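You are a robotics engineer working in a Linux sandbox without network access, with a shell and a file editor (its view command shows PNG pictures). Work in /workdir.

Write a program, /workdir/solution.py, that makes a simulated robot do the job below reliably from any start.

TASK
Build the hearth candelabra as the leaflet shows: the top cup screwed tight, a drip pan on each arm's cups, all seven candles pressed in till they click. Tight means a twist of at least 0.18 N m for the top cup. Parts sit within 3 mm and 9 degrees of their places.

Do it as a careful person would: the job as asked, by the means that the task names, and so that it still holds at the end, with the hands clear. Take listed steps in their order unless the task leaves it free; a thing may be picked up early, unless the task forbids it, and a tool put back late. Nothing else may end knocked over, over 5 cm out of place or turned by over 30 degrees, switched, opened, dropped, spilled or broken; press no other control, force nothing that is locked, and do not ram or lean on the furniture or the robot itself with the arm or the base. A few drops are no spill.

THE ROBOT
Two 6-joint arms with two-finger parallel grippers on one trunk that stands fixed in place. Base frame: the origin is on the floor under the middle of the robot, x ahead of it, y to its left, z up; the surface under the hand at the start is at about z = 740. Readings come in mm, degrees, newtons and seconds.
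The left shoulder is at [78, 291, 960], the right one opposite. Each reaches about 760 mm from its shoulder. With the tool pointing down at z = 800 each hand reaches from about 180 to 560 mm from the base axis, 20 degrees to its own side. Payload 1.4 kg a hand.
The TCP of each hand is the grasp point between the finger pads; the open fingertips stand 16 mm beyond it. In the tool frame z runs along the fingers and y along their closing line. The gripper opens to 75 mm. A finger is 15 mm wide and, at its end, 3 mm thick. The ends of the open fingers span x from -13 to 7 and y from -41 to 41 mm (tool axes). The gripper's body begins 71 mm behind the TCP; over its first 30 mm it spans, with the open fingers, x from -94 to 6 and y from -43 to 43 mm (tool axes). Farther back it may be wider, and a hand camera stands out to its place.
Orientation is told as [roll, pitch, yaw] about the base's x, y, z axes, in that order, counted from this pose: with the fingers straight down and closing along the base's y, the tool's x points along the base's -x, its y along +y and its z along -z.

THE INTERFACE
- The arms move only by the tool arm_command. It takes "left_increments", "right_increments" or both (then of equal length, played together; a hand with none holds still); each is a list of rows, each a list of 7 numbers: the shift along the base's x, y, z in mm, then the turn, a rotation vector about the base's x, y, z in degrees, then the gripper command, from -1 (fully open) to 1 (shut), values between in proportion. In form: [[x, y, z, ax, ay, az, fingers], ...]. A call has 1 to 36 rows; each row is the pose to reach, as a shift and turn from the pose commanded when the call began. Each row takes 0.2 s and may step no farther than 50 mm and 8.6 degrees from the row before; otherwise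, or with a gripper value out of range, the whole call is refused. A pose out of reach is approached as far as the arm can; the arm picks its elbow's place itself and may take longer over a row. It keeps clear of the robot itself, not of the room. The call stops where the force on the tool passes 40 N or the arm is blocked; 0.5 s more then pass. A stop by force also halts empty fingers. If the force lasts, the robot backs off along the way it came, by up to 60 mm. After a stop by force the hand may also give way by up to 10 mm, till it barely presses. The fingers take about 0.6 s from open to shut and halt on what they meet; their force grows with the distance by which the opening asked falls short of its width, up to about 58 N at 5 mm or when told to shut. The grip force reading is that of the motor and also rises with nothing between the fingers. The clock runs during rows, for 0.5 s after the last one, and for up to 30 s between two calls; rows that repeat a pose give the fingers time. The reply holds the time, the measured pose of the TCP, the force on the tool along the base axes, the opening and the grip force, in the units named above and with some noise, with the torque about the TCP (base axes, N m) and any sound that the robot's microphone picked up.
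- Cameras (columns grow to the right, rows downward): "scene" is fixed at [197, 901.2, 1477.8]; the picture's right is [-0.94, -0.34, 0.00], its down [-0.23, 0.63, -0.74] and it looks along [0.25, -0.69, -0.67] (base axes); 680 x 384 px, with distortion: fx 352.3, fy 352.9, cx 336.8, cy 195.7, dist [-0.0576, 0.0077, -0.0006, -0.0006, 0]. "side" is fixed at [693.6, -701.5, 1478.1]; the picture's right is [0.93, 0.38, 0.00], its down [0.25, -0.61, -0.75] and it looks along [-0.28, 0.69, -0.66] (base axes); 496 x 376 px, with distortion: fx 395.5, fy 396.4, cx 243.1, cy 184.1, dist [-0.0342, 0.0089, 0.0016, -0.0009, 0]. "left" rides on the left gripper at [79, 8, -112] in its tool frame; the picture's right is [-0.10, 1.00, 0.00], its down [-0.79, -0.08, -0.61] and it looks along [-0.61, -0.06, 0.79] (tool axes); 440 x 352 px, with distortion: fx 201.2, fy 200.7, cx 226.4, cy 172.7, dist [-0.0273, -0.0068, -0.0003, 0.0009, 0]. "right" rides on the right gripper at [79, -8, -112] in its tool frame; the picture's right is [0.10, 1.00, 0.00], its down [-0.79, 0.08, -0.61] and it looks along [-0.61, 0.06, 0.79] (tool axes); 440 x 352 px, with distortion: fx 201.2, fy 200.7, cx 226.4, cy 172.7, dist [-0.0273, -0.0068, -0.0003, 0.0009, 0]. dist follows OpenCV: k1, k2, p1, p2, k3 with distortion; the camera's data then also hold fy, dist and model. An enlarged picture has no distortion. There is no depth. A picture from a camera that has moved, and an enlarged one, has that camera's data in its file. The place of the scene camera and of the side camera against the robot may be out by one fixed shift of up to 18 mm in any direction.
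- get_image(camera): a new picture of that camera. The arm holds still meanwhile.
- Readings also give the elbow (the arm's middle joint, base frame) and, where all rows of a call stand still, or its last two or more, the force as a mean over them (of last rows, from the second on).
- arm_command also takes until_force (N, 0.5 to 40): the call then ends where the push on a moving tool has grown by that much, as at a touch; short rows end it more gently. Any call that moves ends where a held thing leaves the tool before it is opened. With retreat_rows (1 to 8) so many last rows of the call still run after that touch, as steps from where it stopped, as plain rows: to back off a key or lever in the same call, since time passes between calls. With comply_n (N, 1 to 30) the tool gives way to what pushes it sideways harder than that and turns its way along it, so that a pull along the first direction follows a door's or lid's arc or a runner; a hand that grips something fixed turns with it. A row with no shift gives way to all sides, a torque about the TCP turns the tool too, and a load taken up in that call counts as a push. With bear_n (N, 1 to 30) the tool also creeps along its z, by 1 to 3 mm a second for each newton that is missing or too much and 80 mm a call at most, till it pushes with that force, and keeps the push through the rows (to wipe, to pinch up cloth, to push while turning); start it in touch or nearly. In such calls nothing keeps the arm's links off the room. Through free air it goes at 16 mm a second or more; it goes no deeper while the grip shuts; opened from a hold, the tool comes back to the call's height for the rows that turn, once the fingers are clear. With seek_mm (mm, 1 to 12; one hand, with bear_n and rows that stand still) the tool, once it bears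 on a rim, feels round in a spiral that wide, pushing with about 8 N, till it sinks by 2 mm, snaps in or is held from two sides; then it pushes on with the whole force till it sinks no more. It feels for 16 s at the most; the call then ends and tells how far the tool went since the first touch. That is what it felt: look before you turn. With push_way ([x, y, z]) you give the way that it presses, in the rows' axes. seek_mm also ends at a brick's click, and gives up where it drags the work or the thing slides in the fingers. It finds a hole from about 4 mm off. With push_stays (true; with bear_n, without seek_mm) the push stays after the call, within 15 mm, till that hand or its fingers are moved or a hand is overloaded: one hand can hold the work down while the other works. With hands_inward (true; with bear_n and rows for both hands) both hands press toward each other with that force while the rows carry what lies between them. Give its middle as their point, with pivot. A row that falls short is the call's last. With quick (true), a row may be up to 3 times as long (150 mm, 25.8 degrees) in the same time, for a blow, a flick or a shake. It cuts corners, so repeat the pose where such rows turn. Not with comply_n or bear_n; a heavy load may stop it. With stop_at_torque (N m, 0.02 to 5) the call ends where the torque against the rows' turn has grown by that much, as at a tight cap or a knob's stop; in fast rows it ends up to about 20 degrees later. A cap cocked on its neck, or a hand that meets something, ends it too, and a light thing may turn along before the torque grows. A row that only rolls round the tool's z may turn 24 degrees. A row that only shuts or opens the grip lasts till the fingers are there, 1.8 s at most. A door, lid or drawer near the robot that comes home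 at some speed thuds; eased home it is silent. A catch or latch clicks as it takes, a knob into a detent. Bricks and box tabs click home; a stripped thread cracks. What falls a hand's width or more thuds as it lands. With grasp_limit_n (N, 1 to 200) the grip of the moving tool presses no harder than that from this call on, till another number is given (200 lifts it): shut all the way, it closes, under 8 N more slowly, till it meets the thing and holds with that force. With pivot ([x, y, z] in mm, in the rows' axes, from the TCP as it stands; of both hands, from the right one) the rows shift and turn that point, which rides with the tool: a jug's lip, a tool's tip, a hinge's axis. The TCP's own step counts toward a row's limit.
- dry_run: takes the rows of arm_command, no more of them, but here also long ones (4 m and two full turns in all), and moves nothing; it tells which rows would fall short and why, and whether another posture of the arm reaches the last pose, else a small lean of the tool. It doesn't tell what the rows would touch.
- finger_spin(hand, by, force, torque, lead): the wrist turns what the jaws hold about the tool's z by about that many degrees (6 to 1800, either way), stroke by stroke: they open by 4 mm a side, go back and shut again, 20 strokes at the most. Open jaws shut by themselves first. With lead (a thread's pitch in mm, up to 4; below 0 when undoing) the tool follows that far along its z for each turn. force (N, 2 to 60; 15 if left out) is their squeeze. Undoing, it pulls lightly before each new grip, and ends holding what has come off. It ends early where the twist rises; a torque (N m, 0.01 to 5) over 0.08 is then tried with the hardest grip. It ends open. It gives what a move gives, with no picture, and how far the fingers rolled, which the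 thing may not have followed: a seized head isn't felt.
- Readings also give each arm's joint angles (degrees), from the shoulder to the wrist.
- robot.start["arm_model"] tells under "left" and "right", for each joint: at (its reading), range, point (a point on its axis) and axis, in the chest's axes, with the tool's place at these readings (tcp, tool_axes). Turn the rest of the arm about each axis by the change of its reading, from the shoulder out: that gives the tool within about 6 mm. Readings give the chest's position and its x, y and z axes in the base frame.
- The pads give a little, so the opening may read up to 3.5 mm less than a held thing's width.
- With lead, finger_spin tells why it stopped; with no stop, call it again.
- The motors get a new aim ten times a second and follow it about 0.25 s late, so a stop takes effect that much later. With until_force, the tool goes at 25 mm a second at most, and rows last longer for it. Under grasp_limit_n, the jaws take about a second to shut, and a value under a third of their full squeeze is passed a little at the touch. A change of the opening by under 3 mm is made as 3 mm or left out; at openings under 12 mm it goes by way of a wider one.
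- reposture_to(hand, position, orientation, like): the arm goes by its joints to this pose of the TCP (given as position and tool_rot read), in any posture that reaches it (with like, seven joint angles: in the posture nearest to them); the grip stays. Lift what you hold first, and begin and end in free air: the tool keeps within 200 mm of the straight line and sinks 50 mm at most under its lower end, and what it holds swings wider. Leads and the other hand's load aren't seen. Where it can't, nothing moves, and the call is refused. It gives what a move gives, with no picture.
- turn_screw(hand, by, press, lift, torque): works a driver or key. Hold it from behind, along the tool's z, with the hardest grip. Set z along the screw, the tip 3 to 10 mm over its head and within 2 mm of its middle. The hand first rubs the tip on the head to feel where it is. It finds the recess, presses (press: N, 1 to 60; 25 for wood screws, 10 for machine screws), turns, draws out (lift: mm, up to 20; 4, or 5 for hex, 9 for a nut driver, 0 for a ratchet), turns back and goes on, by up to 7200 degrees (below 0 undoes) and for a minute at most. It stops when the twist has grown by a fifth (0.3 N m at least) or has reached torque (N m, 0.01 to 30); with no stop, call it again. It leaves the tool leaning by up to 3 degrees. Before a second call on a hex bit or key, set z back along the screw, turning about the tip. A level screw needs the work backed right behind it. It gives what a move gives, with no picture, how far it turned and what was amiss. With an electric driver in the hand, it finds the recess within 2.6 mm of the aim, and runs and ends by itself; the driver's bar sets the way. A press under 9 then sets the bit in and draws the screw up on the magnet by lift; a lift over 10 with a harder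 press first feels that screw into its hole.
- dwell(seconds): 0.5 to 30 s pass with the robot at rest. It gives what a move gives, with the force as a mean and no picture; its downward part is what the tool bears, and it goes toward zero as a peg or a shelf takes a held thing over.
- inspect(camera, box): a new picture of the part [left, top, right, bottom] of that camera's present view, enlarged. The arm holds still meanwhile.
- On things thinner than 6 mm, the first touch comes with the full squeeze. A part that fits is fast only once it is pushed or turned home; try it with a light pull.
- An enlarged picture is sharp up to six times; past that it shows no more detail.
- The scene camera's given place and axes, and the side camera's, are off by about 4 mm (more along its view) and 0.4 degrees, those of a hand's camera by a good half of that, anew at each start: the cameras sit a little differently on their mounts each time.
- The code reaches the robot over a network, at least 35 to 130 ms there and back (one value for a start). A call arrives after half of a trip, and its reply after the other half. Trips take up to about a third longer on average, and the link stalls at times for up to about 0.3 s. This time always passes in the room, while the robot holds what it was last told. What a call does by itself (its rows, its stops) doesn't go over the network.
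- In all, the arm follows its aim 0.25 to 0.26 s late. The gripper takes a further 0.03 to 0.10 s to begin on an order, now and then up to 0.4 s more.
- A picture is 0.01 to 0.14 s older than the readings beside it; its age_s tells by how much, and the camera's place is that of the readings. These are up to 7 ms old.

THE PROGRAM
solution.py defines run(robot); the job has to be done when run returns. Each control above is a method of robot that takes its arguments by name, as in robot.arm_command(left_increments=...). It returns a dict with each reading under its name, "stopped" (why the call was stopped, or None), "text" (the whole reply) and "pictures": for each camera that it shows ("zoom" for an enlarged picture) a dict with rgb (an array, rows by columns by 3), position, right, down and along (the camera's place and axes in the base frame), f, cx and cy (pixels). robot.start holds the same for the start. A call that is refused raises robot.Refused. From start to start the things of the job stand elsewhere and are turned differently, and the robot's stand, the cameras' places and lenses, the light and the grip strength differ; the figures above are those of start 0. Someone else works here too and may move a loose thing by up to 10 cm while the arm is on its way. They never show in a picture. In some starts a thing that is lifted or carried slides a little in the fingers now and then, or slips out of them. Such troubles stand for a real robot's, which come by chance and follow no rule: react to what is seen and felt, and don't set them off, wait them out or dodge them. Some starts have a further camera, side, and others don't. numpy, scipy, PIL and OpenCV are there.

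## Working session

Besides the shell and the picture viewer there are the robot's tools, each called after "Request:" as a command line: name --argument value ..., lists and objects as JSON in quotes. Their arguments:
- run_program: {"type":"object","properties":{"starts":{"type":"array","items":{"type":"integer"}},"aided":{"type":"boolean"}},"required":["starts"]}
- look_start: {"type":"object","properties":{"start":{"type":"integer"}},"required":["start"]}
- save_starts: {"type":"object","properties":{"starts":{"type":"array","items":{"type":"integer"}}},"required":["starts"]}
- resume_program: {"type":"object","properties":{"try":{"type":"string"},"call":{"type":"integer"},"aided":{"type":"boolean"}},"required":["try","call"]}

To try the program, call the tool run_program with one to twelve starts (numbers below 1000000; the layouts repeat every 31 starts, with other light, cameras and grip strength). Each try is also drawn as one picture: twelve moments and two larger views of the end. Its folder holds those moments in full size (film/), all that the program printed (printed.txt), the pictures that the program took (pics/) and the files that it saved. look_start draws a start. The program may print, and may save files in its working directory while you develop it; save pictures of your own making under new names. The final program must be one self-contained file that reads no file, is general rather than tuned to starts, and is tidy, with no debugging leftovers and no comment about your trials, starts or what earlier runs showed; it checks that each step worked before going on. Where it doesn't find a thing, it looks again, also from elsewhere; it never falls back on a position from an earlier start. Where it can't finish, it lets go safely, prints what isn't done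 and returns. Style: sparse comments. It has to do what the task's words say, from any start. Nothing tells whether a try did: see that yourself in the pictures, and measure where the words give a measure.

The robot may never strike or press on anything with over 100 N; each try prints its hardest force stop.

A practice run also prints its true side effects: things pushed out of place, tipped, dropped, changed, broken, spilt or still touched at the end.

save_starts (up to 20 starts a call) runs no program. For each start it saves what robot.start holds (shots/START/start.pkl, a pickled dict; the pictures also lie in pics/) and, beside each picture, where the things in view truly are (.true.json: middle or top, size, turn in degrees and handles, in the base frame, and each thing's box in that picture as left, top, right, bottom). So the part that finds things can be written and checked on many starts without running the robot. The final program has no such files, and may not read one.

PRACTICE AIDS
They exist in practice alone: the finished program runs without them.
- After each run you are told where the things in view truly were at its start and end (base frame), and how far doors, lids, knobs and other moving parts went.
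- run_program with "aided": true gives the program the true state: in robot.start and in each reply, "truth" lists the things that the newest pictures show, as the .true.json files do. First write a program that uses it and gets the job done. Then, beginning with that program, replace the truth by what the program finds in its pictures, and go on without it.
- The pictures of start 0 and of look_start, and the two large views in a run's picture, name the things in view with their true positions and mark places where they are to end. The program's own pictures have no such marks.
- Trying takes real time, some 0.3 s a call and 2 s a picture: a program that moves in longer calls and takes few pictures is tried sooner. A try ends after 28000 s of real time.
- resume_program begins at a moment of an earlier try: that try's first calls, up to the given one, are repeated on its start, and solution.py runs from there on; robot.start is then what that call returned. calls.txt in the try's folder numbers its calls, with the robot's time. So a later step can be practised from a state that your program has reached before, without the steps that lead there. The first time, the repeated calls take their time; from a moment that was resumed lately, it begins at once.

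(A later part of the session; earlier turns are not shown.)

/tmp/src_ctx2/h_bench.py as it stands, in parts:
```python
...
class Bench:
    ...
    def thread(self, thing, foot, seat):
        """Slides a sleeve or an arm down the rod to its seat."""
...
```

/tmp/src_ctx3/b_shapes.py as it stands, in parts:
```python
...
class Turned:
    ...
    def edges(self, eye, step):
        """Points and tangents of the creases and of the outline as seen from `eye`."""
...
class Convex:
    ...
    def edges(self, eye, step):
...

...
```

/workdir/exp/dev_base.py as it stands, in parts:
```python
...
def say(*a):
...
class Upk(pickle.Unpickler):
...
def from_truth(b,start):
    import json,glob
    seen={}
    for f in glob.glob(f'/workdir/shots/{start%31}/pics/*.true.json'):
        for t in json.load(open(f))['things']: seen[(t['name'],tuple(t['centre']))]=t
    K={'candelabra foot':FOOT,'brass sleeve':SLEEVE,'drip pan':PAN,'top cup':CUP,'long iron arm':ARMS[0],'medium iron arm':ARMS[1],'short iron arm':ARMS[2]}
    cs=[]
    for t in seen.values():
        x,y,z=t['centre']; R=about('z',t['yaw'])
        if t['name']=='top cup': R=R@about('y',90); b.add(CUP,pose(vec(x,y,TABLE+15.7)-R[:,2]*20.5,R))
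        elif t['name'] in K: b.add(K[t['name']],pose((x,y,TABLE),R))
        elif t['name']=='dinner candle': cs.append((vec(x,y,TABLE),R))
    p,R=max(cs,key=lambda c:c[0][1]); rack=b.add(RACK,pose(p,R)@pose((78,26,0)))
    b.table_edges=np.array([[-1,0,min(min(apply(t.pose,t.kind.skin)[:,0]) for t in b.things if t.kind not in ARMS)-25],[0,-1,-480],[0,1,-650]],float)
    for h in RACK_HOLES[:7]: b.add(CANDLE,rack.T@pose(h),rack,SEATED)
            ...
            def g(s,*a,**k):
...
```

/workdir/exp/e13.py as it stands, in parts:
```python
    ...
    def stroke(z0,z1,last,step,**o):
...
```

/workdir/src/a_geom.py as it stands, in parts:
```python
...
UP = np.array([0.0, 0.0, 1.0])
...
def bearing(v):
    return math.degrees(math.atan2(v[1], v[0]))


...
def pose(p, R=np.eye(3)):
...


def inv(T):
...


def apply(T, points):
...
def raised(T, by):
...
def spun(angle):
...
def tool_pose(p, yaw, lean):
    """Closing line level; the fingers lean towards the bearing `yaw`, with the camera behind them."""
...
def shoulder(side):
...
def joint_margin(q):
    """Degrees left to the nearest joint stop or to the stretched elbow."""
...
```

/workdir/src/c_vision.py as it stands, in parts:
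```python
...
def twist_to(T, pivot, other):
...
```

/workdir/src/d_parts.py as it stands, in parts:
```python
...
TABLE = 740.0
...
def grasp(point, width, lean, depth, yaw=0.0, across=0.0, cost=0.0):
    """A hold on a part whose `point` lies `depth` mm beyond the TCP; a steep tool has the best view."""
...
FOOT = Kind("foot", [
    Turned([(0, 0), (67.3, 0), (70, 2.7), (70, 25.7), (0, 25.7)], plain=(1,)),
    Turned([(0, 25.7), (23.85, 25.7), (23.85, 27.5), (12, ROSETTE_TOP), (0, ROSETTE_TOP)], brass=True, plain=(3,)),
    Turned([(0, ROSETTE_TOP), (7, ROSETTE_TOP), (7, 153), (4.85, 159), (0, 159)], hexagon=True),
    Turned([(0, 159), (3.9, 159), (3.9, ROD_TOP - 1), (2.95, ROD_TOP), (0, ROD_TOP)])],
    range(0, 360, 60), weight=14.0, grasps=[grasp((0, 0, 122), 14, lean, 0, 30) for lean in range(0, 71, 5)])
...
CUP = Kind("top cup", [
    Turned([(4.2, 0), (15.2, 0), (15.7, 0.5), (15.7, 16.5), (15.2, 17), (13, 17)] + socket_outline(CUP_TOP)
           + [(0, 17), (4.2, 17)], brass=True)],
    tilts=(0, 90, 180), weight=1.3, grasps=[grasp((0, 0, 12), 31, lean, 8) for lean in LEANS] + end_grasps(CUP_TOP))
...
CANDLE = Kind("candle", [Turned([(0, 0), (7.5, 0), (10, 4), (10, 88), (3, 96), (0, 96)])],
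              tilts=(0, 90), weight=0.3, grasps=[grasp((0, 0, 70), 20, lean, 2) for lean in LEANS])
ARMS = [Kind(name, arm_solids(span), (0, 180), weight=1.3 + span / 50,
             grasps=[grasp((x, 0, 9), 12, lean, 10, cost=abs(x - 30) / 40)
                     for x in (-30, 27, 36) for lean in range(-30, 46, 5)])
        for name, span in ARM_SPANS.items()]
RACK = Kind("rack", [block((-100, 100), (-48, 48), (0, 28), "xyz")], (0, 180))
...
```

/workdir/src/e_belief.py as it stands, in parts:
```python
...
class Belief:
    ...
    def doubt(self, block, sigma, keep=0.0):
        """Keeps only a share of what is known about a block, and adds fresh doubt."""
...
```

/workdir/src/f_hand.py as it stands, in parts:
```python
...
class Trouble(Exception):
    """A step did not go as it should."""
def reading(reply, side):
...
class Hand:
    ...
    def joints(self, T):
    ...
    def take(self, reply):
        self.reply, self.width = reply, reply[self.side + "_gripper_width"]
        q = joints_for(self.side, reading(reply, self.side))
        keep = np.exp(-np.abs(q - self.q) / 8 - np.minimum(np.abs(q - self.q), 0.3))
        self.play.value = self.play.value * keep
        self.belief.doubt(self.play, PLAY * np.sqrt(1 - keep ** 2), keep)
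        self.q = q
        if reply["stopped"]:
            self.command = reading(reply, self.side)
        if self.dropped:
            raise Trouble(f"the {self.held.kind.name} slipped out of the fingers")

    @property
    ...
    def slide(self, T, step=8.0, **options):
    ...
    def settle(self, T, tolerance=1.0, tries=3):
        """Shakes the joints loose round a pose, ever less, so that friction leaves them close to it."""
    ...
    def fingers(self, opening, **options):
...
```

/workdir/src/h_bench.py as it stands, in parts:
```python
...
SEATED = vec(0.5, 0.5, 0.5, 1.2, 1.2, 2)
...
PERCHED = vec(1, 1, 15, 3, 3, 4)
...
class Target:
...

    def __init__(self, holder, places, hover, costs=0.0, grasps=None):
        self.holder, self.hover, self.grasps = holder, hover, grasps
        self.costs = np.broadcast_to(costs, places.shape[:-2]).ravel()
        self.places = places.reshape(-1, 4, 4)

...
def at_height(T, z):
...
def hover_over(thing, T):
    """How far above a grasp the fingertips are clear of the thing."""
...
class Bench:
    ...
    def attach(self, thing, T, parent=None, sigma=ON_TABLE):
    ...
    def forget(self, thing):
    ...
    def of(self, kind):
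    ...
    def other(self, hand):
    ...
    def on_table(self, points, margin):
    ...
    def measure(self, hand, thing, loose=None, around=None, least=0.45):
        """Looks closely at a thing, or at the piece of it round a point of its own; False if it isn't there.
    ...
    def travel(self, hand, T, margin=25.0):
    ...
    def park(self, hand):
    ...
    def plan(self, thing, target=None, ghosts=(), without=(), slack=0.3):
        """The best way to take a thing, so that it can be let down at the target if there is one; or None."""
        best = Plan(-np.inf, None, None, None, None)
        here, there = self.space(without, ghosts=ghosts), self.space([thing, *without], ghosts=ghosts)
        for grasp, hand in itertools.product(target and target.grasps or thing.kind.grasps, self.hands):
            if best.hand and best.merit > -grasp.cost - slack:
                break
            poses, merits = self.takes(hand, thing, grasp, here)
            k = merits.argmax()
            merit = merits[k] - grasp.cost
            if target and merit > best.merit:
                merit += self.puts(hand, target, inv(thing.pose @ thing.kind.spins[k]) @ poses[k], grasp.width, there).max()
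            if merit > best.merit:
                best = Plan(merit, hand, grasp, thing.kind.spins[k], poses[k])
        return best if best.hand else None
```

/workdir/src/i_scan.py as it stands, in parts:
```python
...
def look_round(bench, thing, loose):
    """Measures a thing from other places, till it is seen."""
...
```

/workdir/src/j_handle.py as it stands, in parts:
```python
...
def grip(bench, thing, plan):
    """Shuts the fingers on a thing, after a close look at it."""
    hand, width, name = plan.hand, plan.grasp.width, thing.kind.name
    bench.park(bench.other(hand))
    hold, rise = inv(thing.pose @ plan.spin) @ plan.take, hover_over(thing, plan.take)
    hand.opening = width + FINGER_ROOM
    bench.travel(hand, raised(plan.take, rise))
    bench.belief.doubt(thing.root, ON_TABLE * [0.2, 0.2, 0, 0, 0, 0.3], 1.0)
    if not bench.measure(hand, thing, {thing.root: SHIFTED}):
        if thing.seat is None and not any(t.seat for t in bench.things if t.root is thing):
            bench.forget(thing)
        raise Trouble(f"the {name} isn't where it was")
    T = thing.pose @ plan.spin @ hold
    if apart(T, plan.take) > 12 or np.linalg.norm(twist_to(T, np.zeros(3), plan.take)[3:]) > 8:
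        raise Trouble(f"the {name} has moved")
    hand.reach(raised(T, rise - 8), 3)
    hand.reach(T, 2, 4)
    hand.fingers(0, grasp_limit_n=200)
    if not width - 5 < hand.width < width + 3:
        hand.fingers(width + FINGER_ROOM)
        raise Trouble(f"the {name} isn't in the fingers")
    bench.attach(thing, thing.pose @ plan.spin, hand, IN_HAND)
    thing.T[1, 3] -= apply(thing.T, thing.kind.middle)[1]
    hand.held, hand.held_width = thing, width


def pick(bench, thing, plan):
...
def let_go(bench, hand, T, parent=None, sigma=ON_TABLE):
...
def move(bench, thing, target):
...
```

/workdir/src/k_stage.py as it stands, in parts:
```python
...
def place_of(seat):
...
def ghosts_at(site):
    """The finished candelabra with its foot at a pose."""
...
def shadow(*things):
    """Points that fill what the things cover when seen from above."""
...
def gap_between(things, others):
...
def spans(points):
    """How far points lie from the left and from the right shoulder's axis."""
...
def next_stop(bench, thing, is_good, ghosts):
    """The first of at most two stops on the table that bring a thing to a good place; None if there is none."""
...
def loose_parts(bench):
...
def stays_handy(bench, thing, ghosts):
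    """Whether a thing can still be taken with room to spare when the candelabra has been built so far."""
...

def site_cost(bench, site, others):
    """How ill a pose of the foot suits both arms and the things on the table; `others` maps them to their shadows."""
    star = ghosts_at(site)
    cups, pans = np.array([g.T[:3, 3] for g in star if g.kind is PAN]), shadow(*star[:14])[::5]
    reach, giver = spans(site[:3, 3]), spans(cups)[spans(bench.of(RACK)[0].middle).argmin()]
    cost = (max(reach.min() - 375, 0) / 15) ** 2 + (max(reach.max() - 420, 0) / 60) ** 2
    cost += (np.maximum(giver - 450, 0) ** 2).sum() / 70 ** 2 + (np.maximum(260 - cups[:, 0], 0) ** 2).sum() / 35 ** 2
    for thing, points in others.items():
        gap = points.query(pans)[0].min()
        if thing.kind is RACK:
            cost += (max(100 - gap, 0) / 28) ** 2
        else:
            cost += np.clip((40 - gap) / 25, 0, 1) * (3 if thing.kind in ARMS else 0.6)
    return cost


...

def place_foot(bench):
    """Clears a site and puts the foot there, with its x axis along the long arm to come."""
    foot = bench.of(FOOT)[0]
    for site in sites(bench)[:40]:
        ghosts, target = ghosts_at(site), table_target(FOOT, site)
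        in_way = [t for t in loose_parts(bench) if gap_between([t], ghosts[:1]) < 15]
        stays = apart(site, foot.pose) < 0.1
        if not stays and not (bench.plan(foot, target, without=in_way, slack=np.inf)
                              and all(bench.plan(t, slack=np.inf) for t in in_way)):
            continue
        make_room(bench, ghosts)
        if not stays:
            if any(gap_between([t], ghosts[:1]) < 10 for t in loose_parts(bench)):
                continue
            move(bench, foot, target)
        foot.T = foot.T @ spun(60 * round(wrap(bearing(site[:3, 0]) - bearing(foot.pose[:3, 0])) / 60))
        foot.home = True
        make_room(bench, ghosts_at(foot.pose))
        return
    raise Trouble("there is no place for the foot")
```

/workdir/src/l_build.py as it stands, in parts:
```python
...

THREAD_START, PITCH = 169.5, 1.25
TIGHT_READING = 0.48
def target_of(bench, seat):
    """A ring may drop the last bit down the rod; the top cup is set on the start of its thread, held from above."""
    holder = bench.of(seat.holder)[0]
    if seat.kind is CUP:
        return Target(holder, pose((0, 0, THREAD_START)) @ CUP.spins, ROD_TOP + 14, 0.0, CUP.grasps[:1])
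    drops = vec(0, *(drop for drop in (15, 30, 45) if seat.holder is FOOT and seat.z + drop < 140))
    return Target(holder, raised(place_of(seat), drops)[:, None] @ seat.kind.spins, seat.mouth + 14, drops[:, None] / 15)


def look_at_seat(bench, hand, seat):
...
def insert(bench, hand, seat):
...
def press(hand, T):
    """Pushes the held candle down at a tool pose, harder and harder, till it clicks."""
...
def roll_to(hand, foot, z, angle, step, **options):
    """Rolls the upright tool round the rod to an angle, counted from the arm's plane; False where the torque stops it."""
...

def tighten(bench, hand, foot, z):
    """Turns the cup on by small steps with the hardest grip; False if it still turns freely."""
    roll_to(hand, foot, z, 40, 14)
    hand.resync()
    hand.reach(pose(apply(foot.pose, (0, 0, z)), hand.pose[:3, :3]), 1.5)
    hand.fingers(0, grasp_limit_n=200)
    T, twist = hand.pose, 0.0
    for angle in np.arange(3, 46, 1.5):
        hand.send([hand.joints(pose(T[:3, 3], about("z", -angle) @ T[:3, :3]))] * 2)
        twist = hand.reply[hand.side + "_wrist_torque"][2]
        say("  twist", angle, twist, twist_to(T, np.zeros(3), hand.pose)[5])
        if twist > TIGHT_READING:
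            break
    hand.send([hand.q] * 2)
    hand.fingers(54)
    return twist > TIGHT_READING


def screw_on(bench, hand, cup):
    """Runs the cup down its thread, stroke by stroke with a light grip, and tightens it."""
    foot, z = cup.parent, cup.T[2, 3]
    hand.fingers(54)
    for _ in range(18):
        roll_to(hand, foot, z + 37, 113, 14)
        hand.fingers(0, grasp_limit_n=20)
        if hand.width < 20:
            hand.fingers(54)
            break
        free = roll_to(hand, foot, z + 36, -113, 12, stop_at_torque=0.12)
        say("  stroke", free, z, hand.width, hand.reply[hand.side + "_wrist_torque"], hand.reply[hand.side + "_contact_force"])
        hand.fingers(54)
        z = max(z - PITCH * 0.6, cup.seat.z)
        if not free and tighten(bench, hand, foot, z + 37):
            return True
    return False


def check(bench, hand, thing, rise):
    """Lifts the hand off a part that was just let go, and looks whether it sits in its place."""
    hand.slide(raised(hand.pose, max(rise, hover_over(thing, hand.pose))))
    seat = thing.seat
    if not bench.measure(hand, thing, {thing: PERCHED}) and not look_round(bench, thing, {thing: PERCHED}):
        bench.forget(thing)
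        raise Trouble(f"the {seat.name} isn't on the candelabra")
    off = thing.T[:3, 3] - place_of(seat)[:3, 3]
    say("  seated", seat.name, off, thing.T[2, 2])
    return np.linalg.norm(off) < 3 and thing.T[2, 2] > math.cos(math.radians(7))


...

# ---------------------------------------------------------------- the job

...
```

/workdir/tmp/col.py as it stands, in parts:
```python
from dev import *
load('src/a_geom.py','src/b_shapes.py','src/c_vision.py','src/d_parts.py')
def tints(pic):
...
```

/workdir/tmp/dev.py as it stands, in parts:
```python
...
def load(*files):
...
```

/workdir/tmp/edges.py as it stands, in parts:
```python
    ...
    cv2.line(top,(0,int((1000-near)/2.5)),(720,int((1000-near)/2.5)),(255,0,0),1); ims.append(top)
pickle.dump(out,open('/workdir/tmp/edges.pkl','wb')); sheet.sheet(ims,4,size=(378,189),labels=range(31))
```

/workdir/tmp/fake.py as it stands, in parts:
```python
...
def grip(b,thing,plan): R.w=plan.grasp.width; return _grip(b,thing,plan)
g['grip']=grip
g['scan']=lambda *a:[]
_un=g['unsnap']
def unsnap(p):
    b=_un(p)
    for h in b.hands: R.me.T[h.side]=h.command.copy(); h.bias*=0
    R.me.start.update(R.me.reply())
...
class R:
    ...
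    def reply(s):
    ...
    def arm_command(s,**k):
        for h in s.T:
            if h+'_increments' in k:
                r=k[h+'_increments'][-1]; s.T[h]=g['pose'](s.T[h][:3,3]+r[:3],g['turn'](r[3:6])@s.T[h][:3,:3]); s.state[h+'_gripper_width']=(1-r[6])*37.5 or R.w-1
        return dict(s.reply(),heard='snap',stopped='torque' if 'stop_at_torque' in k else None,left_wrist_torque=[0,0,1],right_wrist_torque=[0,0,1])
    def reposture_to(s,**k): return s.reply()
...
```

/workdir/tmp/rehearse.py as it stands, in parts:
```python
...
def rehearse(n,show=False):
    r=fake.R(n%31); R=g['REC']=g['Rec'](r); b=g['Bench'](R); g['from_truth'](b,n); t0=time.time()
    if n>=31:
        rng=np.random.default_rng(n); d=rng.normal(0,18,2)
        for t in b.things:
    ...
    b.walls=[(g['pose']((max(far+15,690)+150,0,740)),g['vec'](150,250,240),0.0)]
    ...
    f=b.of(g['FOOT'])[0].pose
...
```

View /workdir/tmp/a.png

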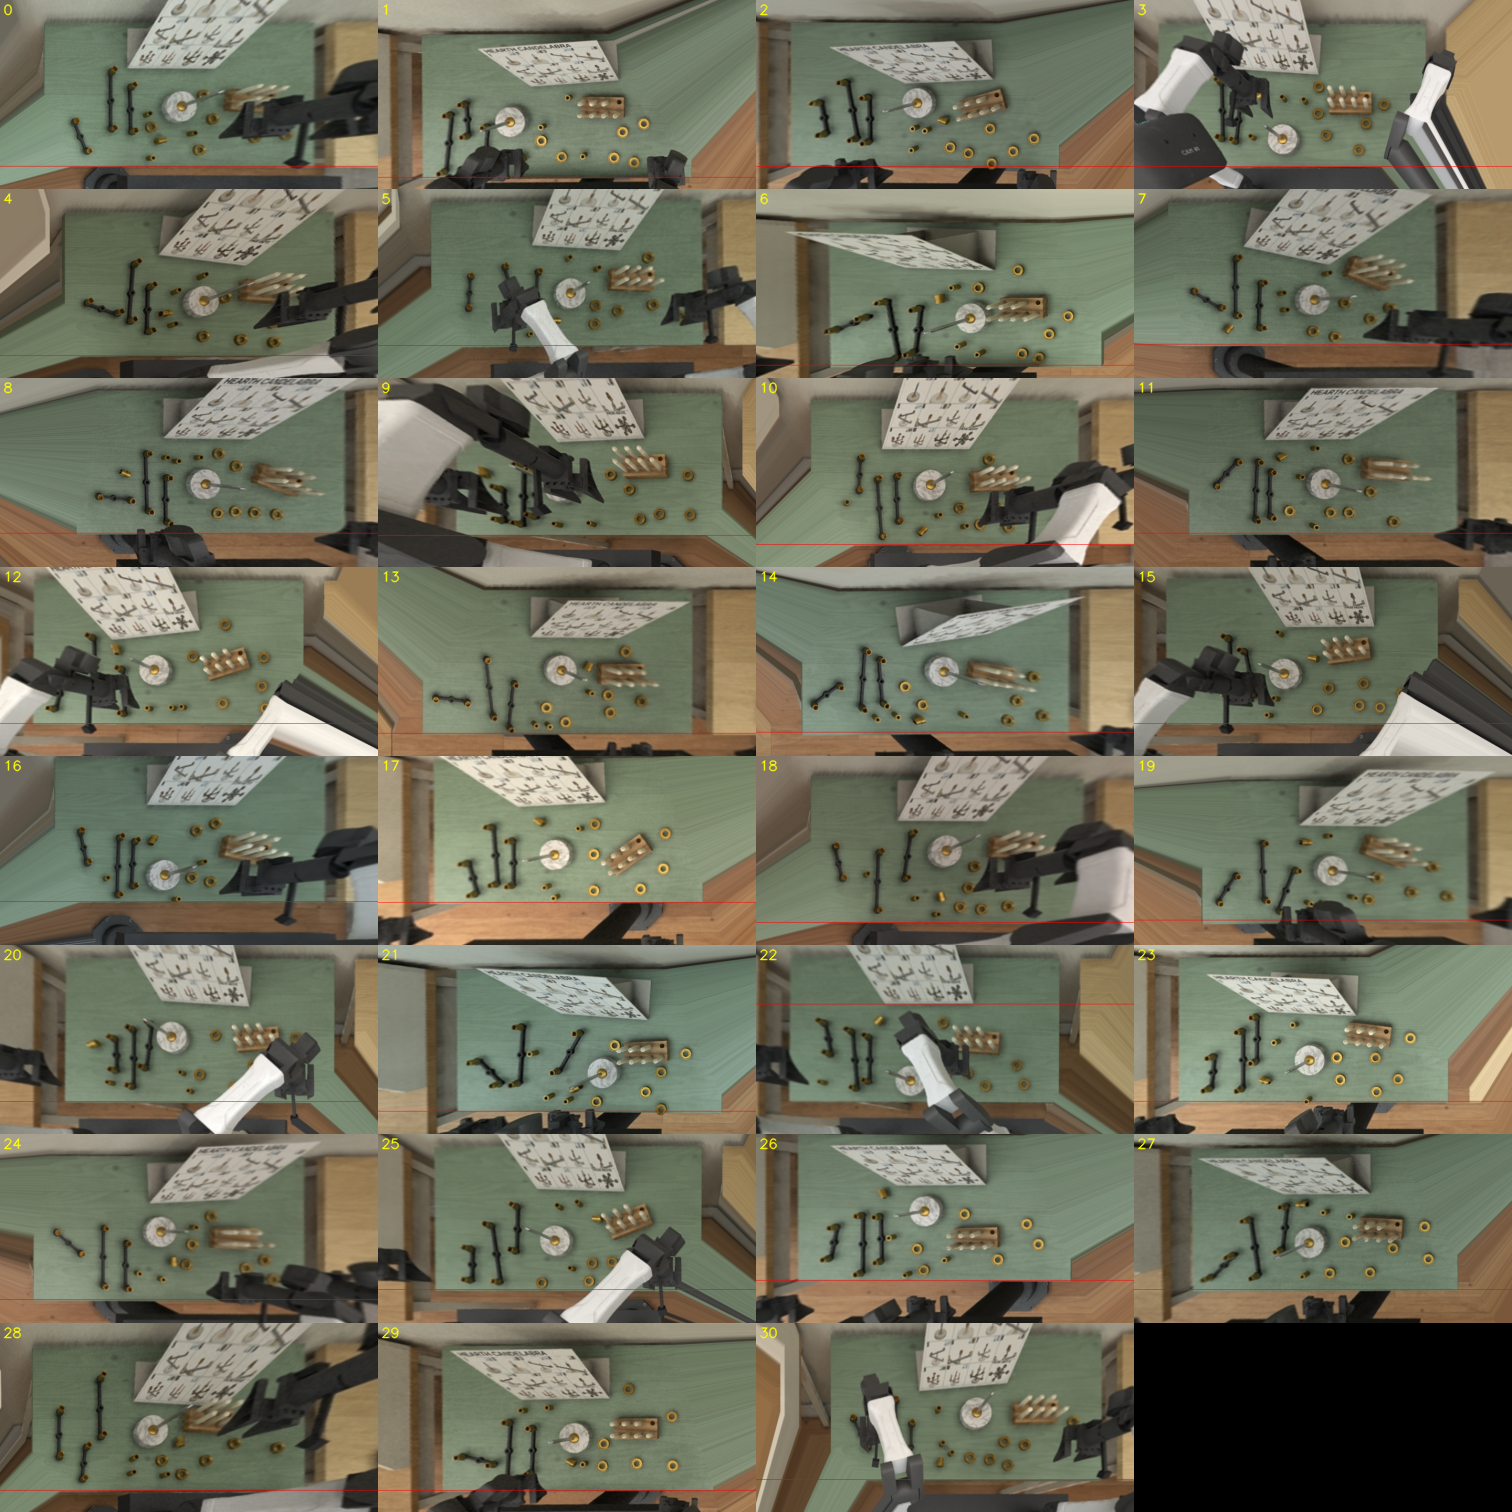

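```bash
cd /workdir && cp -r src /tmp/src_ctx4 && python3 - <<'P'
import re,pickle
def sub(f,a,b,n=1):
    s=open(f).read(); assert s.count(a)>=1,(f,a); open(f,'w').write(s.replace(a,b) if n==0 else s.replace(a,b,n))
E=pickle.load(open('tmp/edges.pkl','rb')); E[22]=(255,-500,790,945)
pickle.dump({k:tuple(float(x) for x in v) for k,v in E.items()},open('tmp/edges.pkl','wb'))
sub('exp/dev_base.py',"b.table_edges=np.array([[-1,0,min(min(apply(t.pose,t.kind.skin)[:,0]) for t in b.things if t.kind not in ARMS)-25],[0,-1,-480],[0,1,-650]],float)",
 "e=pickle.load(open('/workdir/tmp/edges.pkl','rb'))[start%31]; b.table_edges=np.array([[-1,0,e[0]+3],[0,-1,e[1]+10],[0,1,-e[2]+10]],float)")
sub('src/a_geom.py',"    return math.degrees(math.atan2(v[1], v[0]))","    return np.degrees(np.arctan2(v[..., 1], v[..., 0]))")

# hand: rows that fall short count as a stop
sub('src/f_hand.py','''        if reply["stopped"]:
            self.command = reading(reply, self.side)
        if self.dropped:
            raise Trouble(f"the {self.held.kind.name} slipped out of the fingers")
''','''        fell_short = "out of reach" in reply["text"]
        if reply["stopped"] or fell_short:
            self.command = reading(reply, self.side)
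        if self.dropped:
            raise Trouble(f"the {self.held.kind.name} slipped out of the fingers")
        if fell_short:
            raise Trouble(f"the {self.side} arm is at the end of its reach")
''')

# stage
s=open('src/k_stage.py').read()
a=s.index('def site_cost'); b=s.index('def place_foot')
s=s[:a]+'''def clear_way(bench, thing, ghosts):
    """Moves one of the loose things that keep both hands from a part; False if that doesn't help."""
    in_way = [t for t in bench.things if t is not thing and t.seat is None and t.kind not in (FOOT, RACK)
              and gap_between([t], [thing]) < 250]
    best = bench.plan(thing, without=in_way)

    def opens(without):
        plan = bench.plan(thing, without=without)
        return plan is not None and plan.merit > best.merit - 0.8

    if best is None:
        return False
    for t in sorted(in_way, key=lambda t: -gap_between([t], [thing])):
        if opens([other for other in in_way if other is not t]):
            in_way.remove(t)
    for t in in_way:
        rest = [other for other in in_way if other is not t]
        stop = next_stop(bench, t, lambda: opens(rest) and stays_handy(bench, t, ghosts), ghosts)
        if stop:
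            move(bench, t, stop)
            return True
    return False


# ---------------------------------------------------------------- a site for the foot

SCREWING_REACH = 400.0


def strain(hand, points):
    """What the least lean costs with which a hand gets at each of some points."""
    leans = np.arange(0, 76, 5)
    T = tool_pose(points[..., None, :], bearing(points - shoulder(hand.side))[..., None], leans)
    return np.where(joint_margin(hand.joints(T)) > 8, (leans / 30) ** 2, 9).min(-1)


def site_cost(bench, site, others):
    """How ill a pose of the foot suits both arms and the things on the table; `others` maps them to their shadows."""
    star, rack = ghosts_at(site), bench.of(RACK)[0]
    candles = np.array([g.T[:3, 3] for g in star if g.kind is CANDLE])
    reach = spans(site[:3, 3])
    threading = reach[sum(spans(t.middle) for t in others if t.kind in ARMS).argmin()]
    cost = (max(reach.min() - 380, 0) / 20) ** 2 + (max(threading - 400, 0) / 20) ** 2
    cost += (np.maximum(260 - candles[:, 0], 0) ** 2).sum() / 35 ** 2
    strains = np.array([strain(hand, np.r_[[rack.middle], candles] + 105 * UP) for hand in bench.hands])
    direct, handed = np.maximum(strains[:, :1], strains[:, 1:]).min(0), strains[:, 1:].min(0) + 3
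    cost += 0.4 * np.minimum(direct, handed).sum()
    outline = shadow(*(g for g in star if g.kind is not CANDLE))[::5]
    for thing, points in others.items():
        gap = points.query(outline)[0].min()
        if thing is rack:
            cost += (max(90 - gap, 0) / 25) ** 2 + 100 * (gap < 15)
        else:
            cost += np.clip((40 - gap) / 25, 0, 1) * (1.5 if thing.kind in ARMS else 0.5)
    return cost


def sites(bench):
    """Poses for the foot within good reach of both arms, the best first."""
    foot = bench.of(FOOT)[0]
    others = {t: cKDTree(shadow(t)) for t in loose_parts(bench) + bench.of(RACK)}
    spots = [p for p in itertools.product(range(290, 431, 15), range(-120, 181, 20), [TABLE]) if bench.on_table(p, 73)]
    options = [(1.0, pose(p) @ spun(yaw)) for p in spots for yaw in range(0, 180, 15)]
    options += [(0.0, foot.pose @ spun(yaw)) for yaw in (0, 60, 120)]
    options = [(cost + site_cost(bench, T, others), T) for cost, T in options
               if spans(T[:3, 3]).min() < SCREWING_REACH]
    say("SITES", [(round(float(c), 1), T[:2, 3], round(bearing(T[:3, 0]))) for c, T in sorted(options, key=lambda option: option[0])[:3]])
    return [T for _, T in sorted(options, key=lambda option: option[0])]


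'''+s[b:]
open('src/k_stage.py','w').write(s)

s=open('src/l_build.py').read()
s=s.replace('''    """A ring may drop the last bit down the rod; the top cup is set on the start of its thread, held from above."""''','''    """A ring may drop the last bit down the rod; the top cup is set on the start of its thread."""''')
s=s.replace("ROD_TOP + 14, 0.0, CUP.grasps[:1])","ROD_TOP + 14)")
a=s.index('def screw_on'); b=s.index('def check')
s=s[:a]+'''def screw_on(bench, cup):
    """Runs the cup down its thread, stroke by stroke with a light grip, and tightens it."""
    foot = cup.parent
    hand = bench.hands[spans(foot.middle).argmin()]

    def grip_height():
        bench.belief.doubt(cup, SEATED * [0.3, 0.3, 4, 0.3, 0.3, 0], 1.0)
        if not (look_at_seat(bench, hand, cup.seat) and bench.measure(hand, cup, {cup: PERCHED})):
            hand.slide(raised(hand.pose, 20))
            confirm(bench, hand, cup)
        say("  cup height", cup.T[:3, 3], cup.T[2, 2])
        return cup.T[2, 3] + CUP_GRIP

    bench.park(bench.other(hand))
    hand.opening = 54.0
    over = tool_pose(apply(cup.pose, (0, 0, CUP_GRIP)), bearing(foot.middle - shoulder(hand.side)) + 105, 0)
    bench.travel(hand, raised(over, 30))
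    z = grip_height()
    hand.reach(pose(apply(foot.pose, (0, 0, z)), over[:3, :3]), 1.5)
    z = grip_height()
    for _ in range(20):
        free = stroke(hand, foot, z, STROKE, stop_at_torque=0.12)
        z = max(z - PITCH * 2 * STROKE / 360, cup.seat.z + CUP_GRIP) if free else grip_height()
        if not free and z > cup.seat.z + CUP_GRIP + 3:
            stroke(hand, foot, z, -STROKE)
        elif not free and tighten(hand, foot, z):
            bench.attach(cup, foot.pose @ place_of(cup.seat), foot, SEATED * [1, 1, 6, 1, 1, 1])
            hand.slide(raised(hand.pose, 30))
            cup.home = confirm(bench, hand, cup)
            break
    if not cup.home:
        raise Trouble("the top cup doesn't get tight")


'''+s[b:]
a=s.index('def check'); b=s.index('# ---------------------------------------------------------------- the job')
s=s[:a]+'''def confirm(bench, hand, thing):
    """Looks whether a part that was let go sits in its place."""
    seat = thing.seat
    if not bench.measure(hand, thing, {thing: PERCHED}) and not look_round(bench, thing, {thing: PERCHED}):
        bench.forget(thing)
        raise Trouble(f"the {seat.name} isn't on the candelabra")
    off = thing.T[:3, 3] - place_of(seat)[:3, 3]
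    say("  seated", seat.name, off, thing.T[2, 2])
    return np.linalg.norm(off) < 3 and thing.T[2, 2] > math.cos(math.radians(7))


def choose(bench, seat):
    """The part that is best brought to a seat and the plan for it; where none can be, something is shifted first."""
    target, ghosts = target_of(bench, seat), ghosts_at(bench.of(FOOT)[0].pose)
    for _ in range(8):
        parts = [t for t in bench.of(seat.kind) if t.seat is None]
        plans = [(bench.plan(t, target), t) for t in parts]
        plans = [(plan, t) for plan, t in plans if plan]
        if plans:
            return max(plans, key=lambda item: item[0].merit)
        stops = ((t, next_stop(bench, t, functools.partial(bench.plan, t, target, slack=np.inf), ghosts)) for t in parts)
        thing, stop = next(((t, stop) for t, stop in stops if stop), (None, None))
        if stop:
            move(bench, thing, stop)
        elif not any(clear_way(bench, t, ghosts) for t in parts):
            break
    raise Trouble(f"no {seat.kind.name} can be brought to its place")


def fit_part(bench, seat):
    """Brings a part to its seat, or takes hold of the one that is there but isn't home, and puts it home."""
    holder, target = bench.of(seat.holder)[0], target_of(bench, seat)
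    thing = next((t for t in bench.things if t.seat is seat), None)
    if thing is None:
        plan, thing = choose(bench, seat)
        say("FIT", seat.name, thing.middle, plan.hand.side, plan.merit, plan.grasp.cost)
        pick(bench, thing, plan)
        place = insert(bench, plan.hand, seat)
    elif seat.kind is CUP:
        return screw_on(bench, thing)
    else:
        plan = bench.plan(thing, target)
        say("REFIT", seat.name, thing.T[:3, 3])
        if plan is None:
            raise Trouble(f"the {seat.name} isn't home and can't be reached")
        grip(bench, thing, plan)
        place = min(target.places, key=lambda T: np.linalg.norm(twist_to(holder.pose @ T, np.zeros(3), thing.pose)))
        plan.hand.settle(holder.pose @ place @ inv(thing.T), 2, 1)
    hand, thing.seat = plan.hand, seat
    fast = seat.kind is not CANDLE or press(hand, holder.pose @ place @ inv(thing.T))
    let_go(bench, hand, holder.pose @ (place if seat.kind is CUP else at_height(place, seat.z)), holder, SEATED)
    hand.slide(raised(hand.pose, max(target.hover - place[2, 3], hover_over(thing, hand.pose))))
    in_place = confirm(bench, hand, thing)
    if seat.kind is not CUP:
        thing.home = in_place and fast
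        if not thing.home:
            raise Trouble(f"the {seat.name} isn't home")


'''+s[b:]
s=s.replace('''def tighten(bench, hand, foot, z):''','''def stroke(hand, foot, z, start, **options):
    """Grips the cup lightly at one angle and turns it to the opposite one; False where the torque stops that."""
    roll_to(hand, foot, z, start, 14)
    hand.fingers(0, grasp_limit_n=20)
    free = hand.width > 20 and roll_to(hand, foot, z - np.sign(start), -start, 12, **options)
    say("  stroke", free, z, hand.width, hand.reply[hand.side + "_wrist_torque"], hand.reply[hand.side + "_contact_force"])
    hand.fingers(54)
    return free


def tighten(hand, foot, z):''')
s=s.replace("THREAD_START, PITCH = 169.5, 1.25","THREAD_START, PITCH, CUP_GRIP, STROKE = 169.5, 1.25, 37.0, 113.0")
open('src/l_build.py','w').write(s)
sub('src/j_handle.py',"    hand.held, hand.held_width = thing, width","    hand.held, hand.held_width, hand.heard = thing, width, \"\"")
sub('src/h_bench.py',"costs=0.0, grasps=None):\n        self.holder, self.hover, self.grasps = holder, hover, grasps","costs=0.0):\n        self.holder, self.hover = holder, hover")
sub('src/h_bench.py',"itertools.product(target and target.grasps or thing.kind.grasps, self.hands)","itertools.product(thing.kind.grasps, self.hands)")
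sub('tmp/fake.py',"stopped='torque' if 'stop_at_torque' in k else None,","stopped='torque' if 'stop_at_torque' in k else None,text='' if all(g['joint_margin'](g['joints_for'](h,T))>-1.5 for h,T in s.T.items()) else 'out of reach',")
sub('tmp/fake.py',"g['scan']=lambda *a:[]","g['scan']=lambda *a:[]\n_st=g['stroke']\ndef stroke(hand,foot,z,start,**k):\n    R.w=27; r=_st(hand,foot,z,start,**k); R.bench.of(g['CUP'])[0].T[2,3]=162; return r\ng['stroke']=stroke")
sub('tmp/rehearse.py',"g['from_truth'](b,n);","g['from_truth'](b,n); fake.R.bench=b;")
P
./build.sh src/*.py exp/dev_base.py && export OMP_NUM_THREADS=1 OPENBLAS_NUM_THREADS=1 && time python3 tmp/rehearse.py 0 31 | sort -n | cut -c1-260
```

```text
0 The candelabra is built. [320.  20.] 60 moves 5 ['top cup'] [(-1.62, 'sleeve 1', '0.44'), (-1.49, 'long arm', '0.26')] {' the right arm is at the end of its reach'} 15s
1 The candelabra is built. [395. 160.] 0 moves 5 ['top cup'] [(-4.41, 'top cup', '4.00'), (-2.88, 'drip pan on the short arm', '1.78')]  17s
2 The candelabra is built. [380. 160.] 150 moves 5 ['top cup'] [(-2.53, 'candle on the short arm', '2.25'), (-2.06, 'candle in the top cup', '1.78')] {' the left arm is at the end of its reach'} 15s
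3 The candelabra is built. [325. 230.] -138 moves 0 [] [(-4.95, 'top cup', '4.00'), (-1.59, 'sleeve 1', '0.44')]  12s
4 The candelabra is built. [320. -20.] 60 moves 3 [] [(-2.44, 'top cup', '1.78'), (-1.65, 'sleeve 1', '0.44')]  13s
5 The candelabra is built. [350.  40.] 120 moves 4 ['top cup'] [(-3.68, 'sleeve 3', '2.78'), (-2.24, 'sleeve 2', '1.00')]  11s
6 The candelabra is built. [320. -20.] 60 moves 4 ['top cup'] [(-1.62, 'sleeve 1', '0.44'), (-1.06, 'sleeve 3', '0.44')]  15s
7 The candelabra is built. [350.  60.] 105 moves 4 [] [(-2.94, 'long arm', '0.40'), (-2.66, 'candle in the top cup', '2.25')] {' the left arm is at the end of its reach'} 11s
8 The candelabra is built. [350.  40.] 135 moves 2 [] [(-4.52, 'top cup', '4.00'), (-2.39, 'sleeve 1', '0.44')]  10s
9 The candelabra is built. [350.  40.] 135 moves 3 ['top cup'] [(-2.23, 'top cup', '1.78'), (-1.96, 'sleeve 3', '1.36')]  12s
10 The candelabra is built. [320. 100.] 60 moves 5 ['top cup', 'candle'] [(-2.19, 'top cup', '1.78'), (-1.69, 'drip pan on the short arm', '0.69')] {' the right arm is at the end of its reach'} 18s
11 The candelabra is built. [350.  40.] 120 moves 5 ['top cup'] [(-4.02, 'sleeve 3', '2.78'), (-2.21, 'top cup', '1.78')]  12s
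12 Stopped: no drip pan can be brought to its place. Not done: drip pan on the short arm, can [335.  60.] 45 moves 3 [] [(-3.03, 'long arm', '0.40'), (-2.21, 'top cup', '1.78')] {' no drip pan can be brought to its place'} 12s
13 The candelabra is built. [335.  80.] 90 moves 6 ['top cup', 'candle'] [(-3.53, 'top cup', '2.25'), (-1.74, 'sleeve 3', '0.25')] {' the right arm is at the end of its reach'} 22s
14 The candelabra is built. [305.  20.] 60 moves 3 [] [(-2.41, 'top cup', '1.78'), (-1.64, 'sleeve 1', '0.44')]  13s
15 The candelabra is built. [335.  60.] 60 moves 3 [] [(-3.09, 'sleeve 3', '2.25'), (-2.86, 'long arm', '0.40')]  10s
16 The candelabra is built. [395. 120.] 165 moves 3 [] [(-3.15, 'drip pan on the short arm', '2.78'), (-2.72, 'drip pan on the medium arm', '2.25')] {' the right arm is at the end of its reach'} 9s
17 Stopped: no top cup can be brought to its place. Not done: top cup, drip pan on the long a [395. 100.] 120 moves 3 [] [(-2.8, 'sleeve 3', '2.25'), (-1.64, 'long arm', '0.26')] {' no top cup can be brought to its place'} 31s
18 The candelabra is built. [320.  20.] 60 moves 6 ['top cup'] [(-1.63, 'sleeve 1', '0.44'), (-1.29, 'candle on the long arm', '1.00')] {' the right arm is at the end of its reach'} 17s
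19 The candelabra is built. [320.  20.] 60 moves 3 [] [(-2.59, 'top cup', '1.78'), (-2.26, 'sleeve 3', '1.36')] {' the right arm is at the end of its reach'} 14s
20 The candelabra is built. [335.  40.] 75 moves 4 [] [(-3.3, 'top cup', '1.78'), (-1.62, 'sleeve 1', '0.44')]  12s
21 The candelabra is built. [320. -20.] 90 moves 5 ['top cup'] [(-2.2, 'top cup', '1.78'), (-1.63, 'sleeve 1', '0.44')]  18s
22 The candelabra is built. [335.  40.] 60 moves 4 ['top cup'] [(-2.21, 'top cup', '1.78'), (-1.85, 'drip pan on the short arm', '1.36')] {' the right arm is at the end of its reach'} 13s
23 Stopped: there is no free way. Not done: drip pan on the long arm, drip pan on the long ar [335.  40.] 60 moves 3 [] [(-2.44, 'top cup', '1.78'), (-2.01, 'sleeve 3', '1.36')] {' there is no free way'} 14s
24 The candelabra is built. [305.  20.] 60 moves 3 ['top cup'] [(-3.94, 'drip pan on the short arm', '2.78'), (-2.21, 'top cup', '1.78')]  14s
25 The candelabra is built. [350.  80.] 135 moves 3 [] [(-5.67, 'top cup', '4.00'), (-3.66, 'sleeve 3', '2.78')] {' the right arm is at the end of its reach'} 11s
26 The candelabra is built. [395. 160.] 0 moves 5 [] [(-2.86, 'drip pan on the short arm', '1.78'), (-2.27, 'top cup', '1.78')]  12s
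27 Stopped: no top cup can be brought to its place. Not done: top cup, drip pan on the long a [350.  40.] 60 moves 3 [] [(-2.38, 'sleeve 3', '1.78'), (-2.29, 'sleeve 2', '1.00')] {' no top cup can be brought to its place'} 39s
28 The candelabra is built. [320. 160.] 60 moves 5 ['top cup'] [(-3.5, 'long arm', '2.50'), (-2.18, 'top cup', '1.78')] {' the left arm is at the end of its reach'} 13s
29 The candelabra is built. [350.  40.] 135 moves 3 ['top cup'] [(-2.29, 'drip pan on the short arm', '1.78'), (-1.69, 'sleeve 1', '0.44')]  13s
30 The candelabra is built. [335.  20.] 60 moves 4 ['top cup'] [(-1.63, 'sleeve 1', '0.44'), (-1.41, 'sleeve 2', '0.25')] {' the left arm is at the end of its reach', ' the right arm is at the end of its reach'} 10ssolution.py:1999: UserWarning: Gimbal lock detected. Setting third angle to zero since it is not possible to uniquely determine all angles.
  r=getattr(s.r,name)(**k)
solution.py:1164: UserWarning: Gimbal lock detected. Setting third angle to zero since it is not possible to uniquely determine all angles.
  hand.resync()

real	3m51.816s
user	7m29.032s
sys	0m2.754s
```

```bash
cd /workdir && for n in 0 2 7 23; do grep -B4 -m1 TROUBLE /tmp/fake/notes$n.txt | cut -c1-200; echo; done; grep -E "SITES" /tmp/fake/notes{1,2,28}.txt | cut -c1-220; python3 - <<'P'
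import pickle
s=pickle.load(open('shots/0/start.pkl','rb'))
for j in s['arm_model']['left']['joints'] if 'joints' in s['arm_model']['left'] else s['arm_model']['left'].items(): print(j)
P
```

```text
[390 0s]     fingers r 36.00 w 36.00
[391 0s]     slide r [ 395.   19. 1025.] err [-0. -0. -0. -0.  0.  0.] F [ 0.  0. -1.]
[391 0s]   seated candle on the short arm [-0. -0.  0.] 1.00
[392 0s]     fingers r 36.00 w 36.00
[393 0s] TROUBLE the right arm is at the end of its reach

[185 0s]     fingers l 47.00 w 47.00
[186 0s]     slide l [380. 160. 974.] err [ 0. -0. -0.  0.  0.  0.] F [ 0. -0. -0.]
[186 0s]   seated top cup [0.  0.  7.5] 1.00
[187 0s]     fingers l 47.00 w 47.00
[188 0s] TROUBLE the left arm is at the end of its reach

[149 0s]     fingers l 47.00 w 47.00
[150 0s]     slide l [346.  56. 974.] err [0. 0. 0. 0. 0. 0.] F [0. 1. 0.]
[150 0s]   seated top cup [-0.  -0.   7.5] 1.00
[151 0s]     fingers l 47.00 w 47.00
[152 0s] TROUBLE the left arm is at the end of its reach

[170 0s]     fingers l 54 w 54.00
[171 0s]     slide l [335.  40. 968.] err [-0.  0.  0.  0. -0.  0.] F [ 0.  1. -0.]
[171 0s]   seated top cup [ 0. -0.  0.] 1.00
[171 0s] FIT drip pan on the long arm [470. -18. 745.] left -0.33 0.00
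[171 0s] TROUBLE there is no free way

/tmp/fake/notes1.txt:[0 0s] SITES [(5.0, array([395., 160.]), 0), (5.1, array([410., 160.]), 0), (5.2, array([410., 180.]), 0)]
/tmp/fake/notes2.txt:[0 0s] SITES [(6.1, array([380., 160.]), 150), (6.3, array([380., 120.]), 165), (6.3, array([320., 140.]), 60)]
/tmp/fake/notes28.txt:[0 0s] SITES [(5.4, array([320., 160.]), 60), (5.5, array([320., 140.]), 60), (5.6, array([335., 180.]), 45)]
('at', [28.05, 9.94, 0.0, 96.32, 72.58, 91.14, 27.39])
('range', [[-148.0, 173.0], [-88.0, 118.0], [0.0, 0.0], [2.0, 175.0], [-88.0, 88.0], [2.0, 178.0], [-118.0, 118.0]])
('point', [[60.0, 300.0, -40.9], [77.6, 290.6, 0.0], [77.6, 290.6, 0.0], [117.9, 269.1, 260.0], [340.2, 150.6, 249.0], [376.4, 131.4, 175.8], [342.5, 150.2, 139.8]])
('axis', [[0.0, 0.0, -1.0], [0.4703, 0.8825, 0.0], [0.0, 0.0, 0.0], [0.4703, 0.8825, 0.0], [0.4703, 0.8825, 0.0], [0.8823, -0.4702, 0.0201], [-0.0271, -0.0081, 0.9996]])
('slides', [False, False, False, False, False, False, False])
('tcp', [302.1, 151.8, 7.6])
('tool_axes', [[-0.9996, 0.0115, -0.0271], [0.0113, 0.9999, 0.0084], [0.0271, 0.0081, -0.9996]])
```

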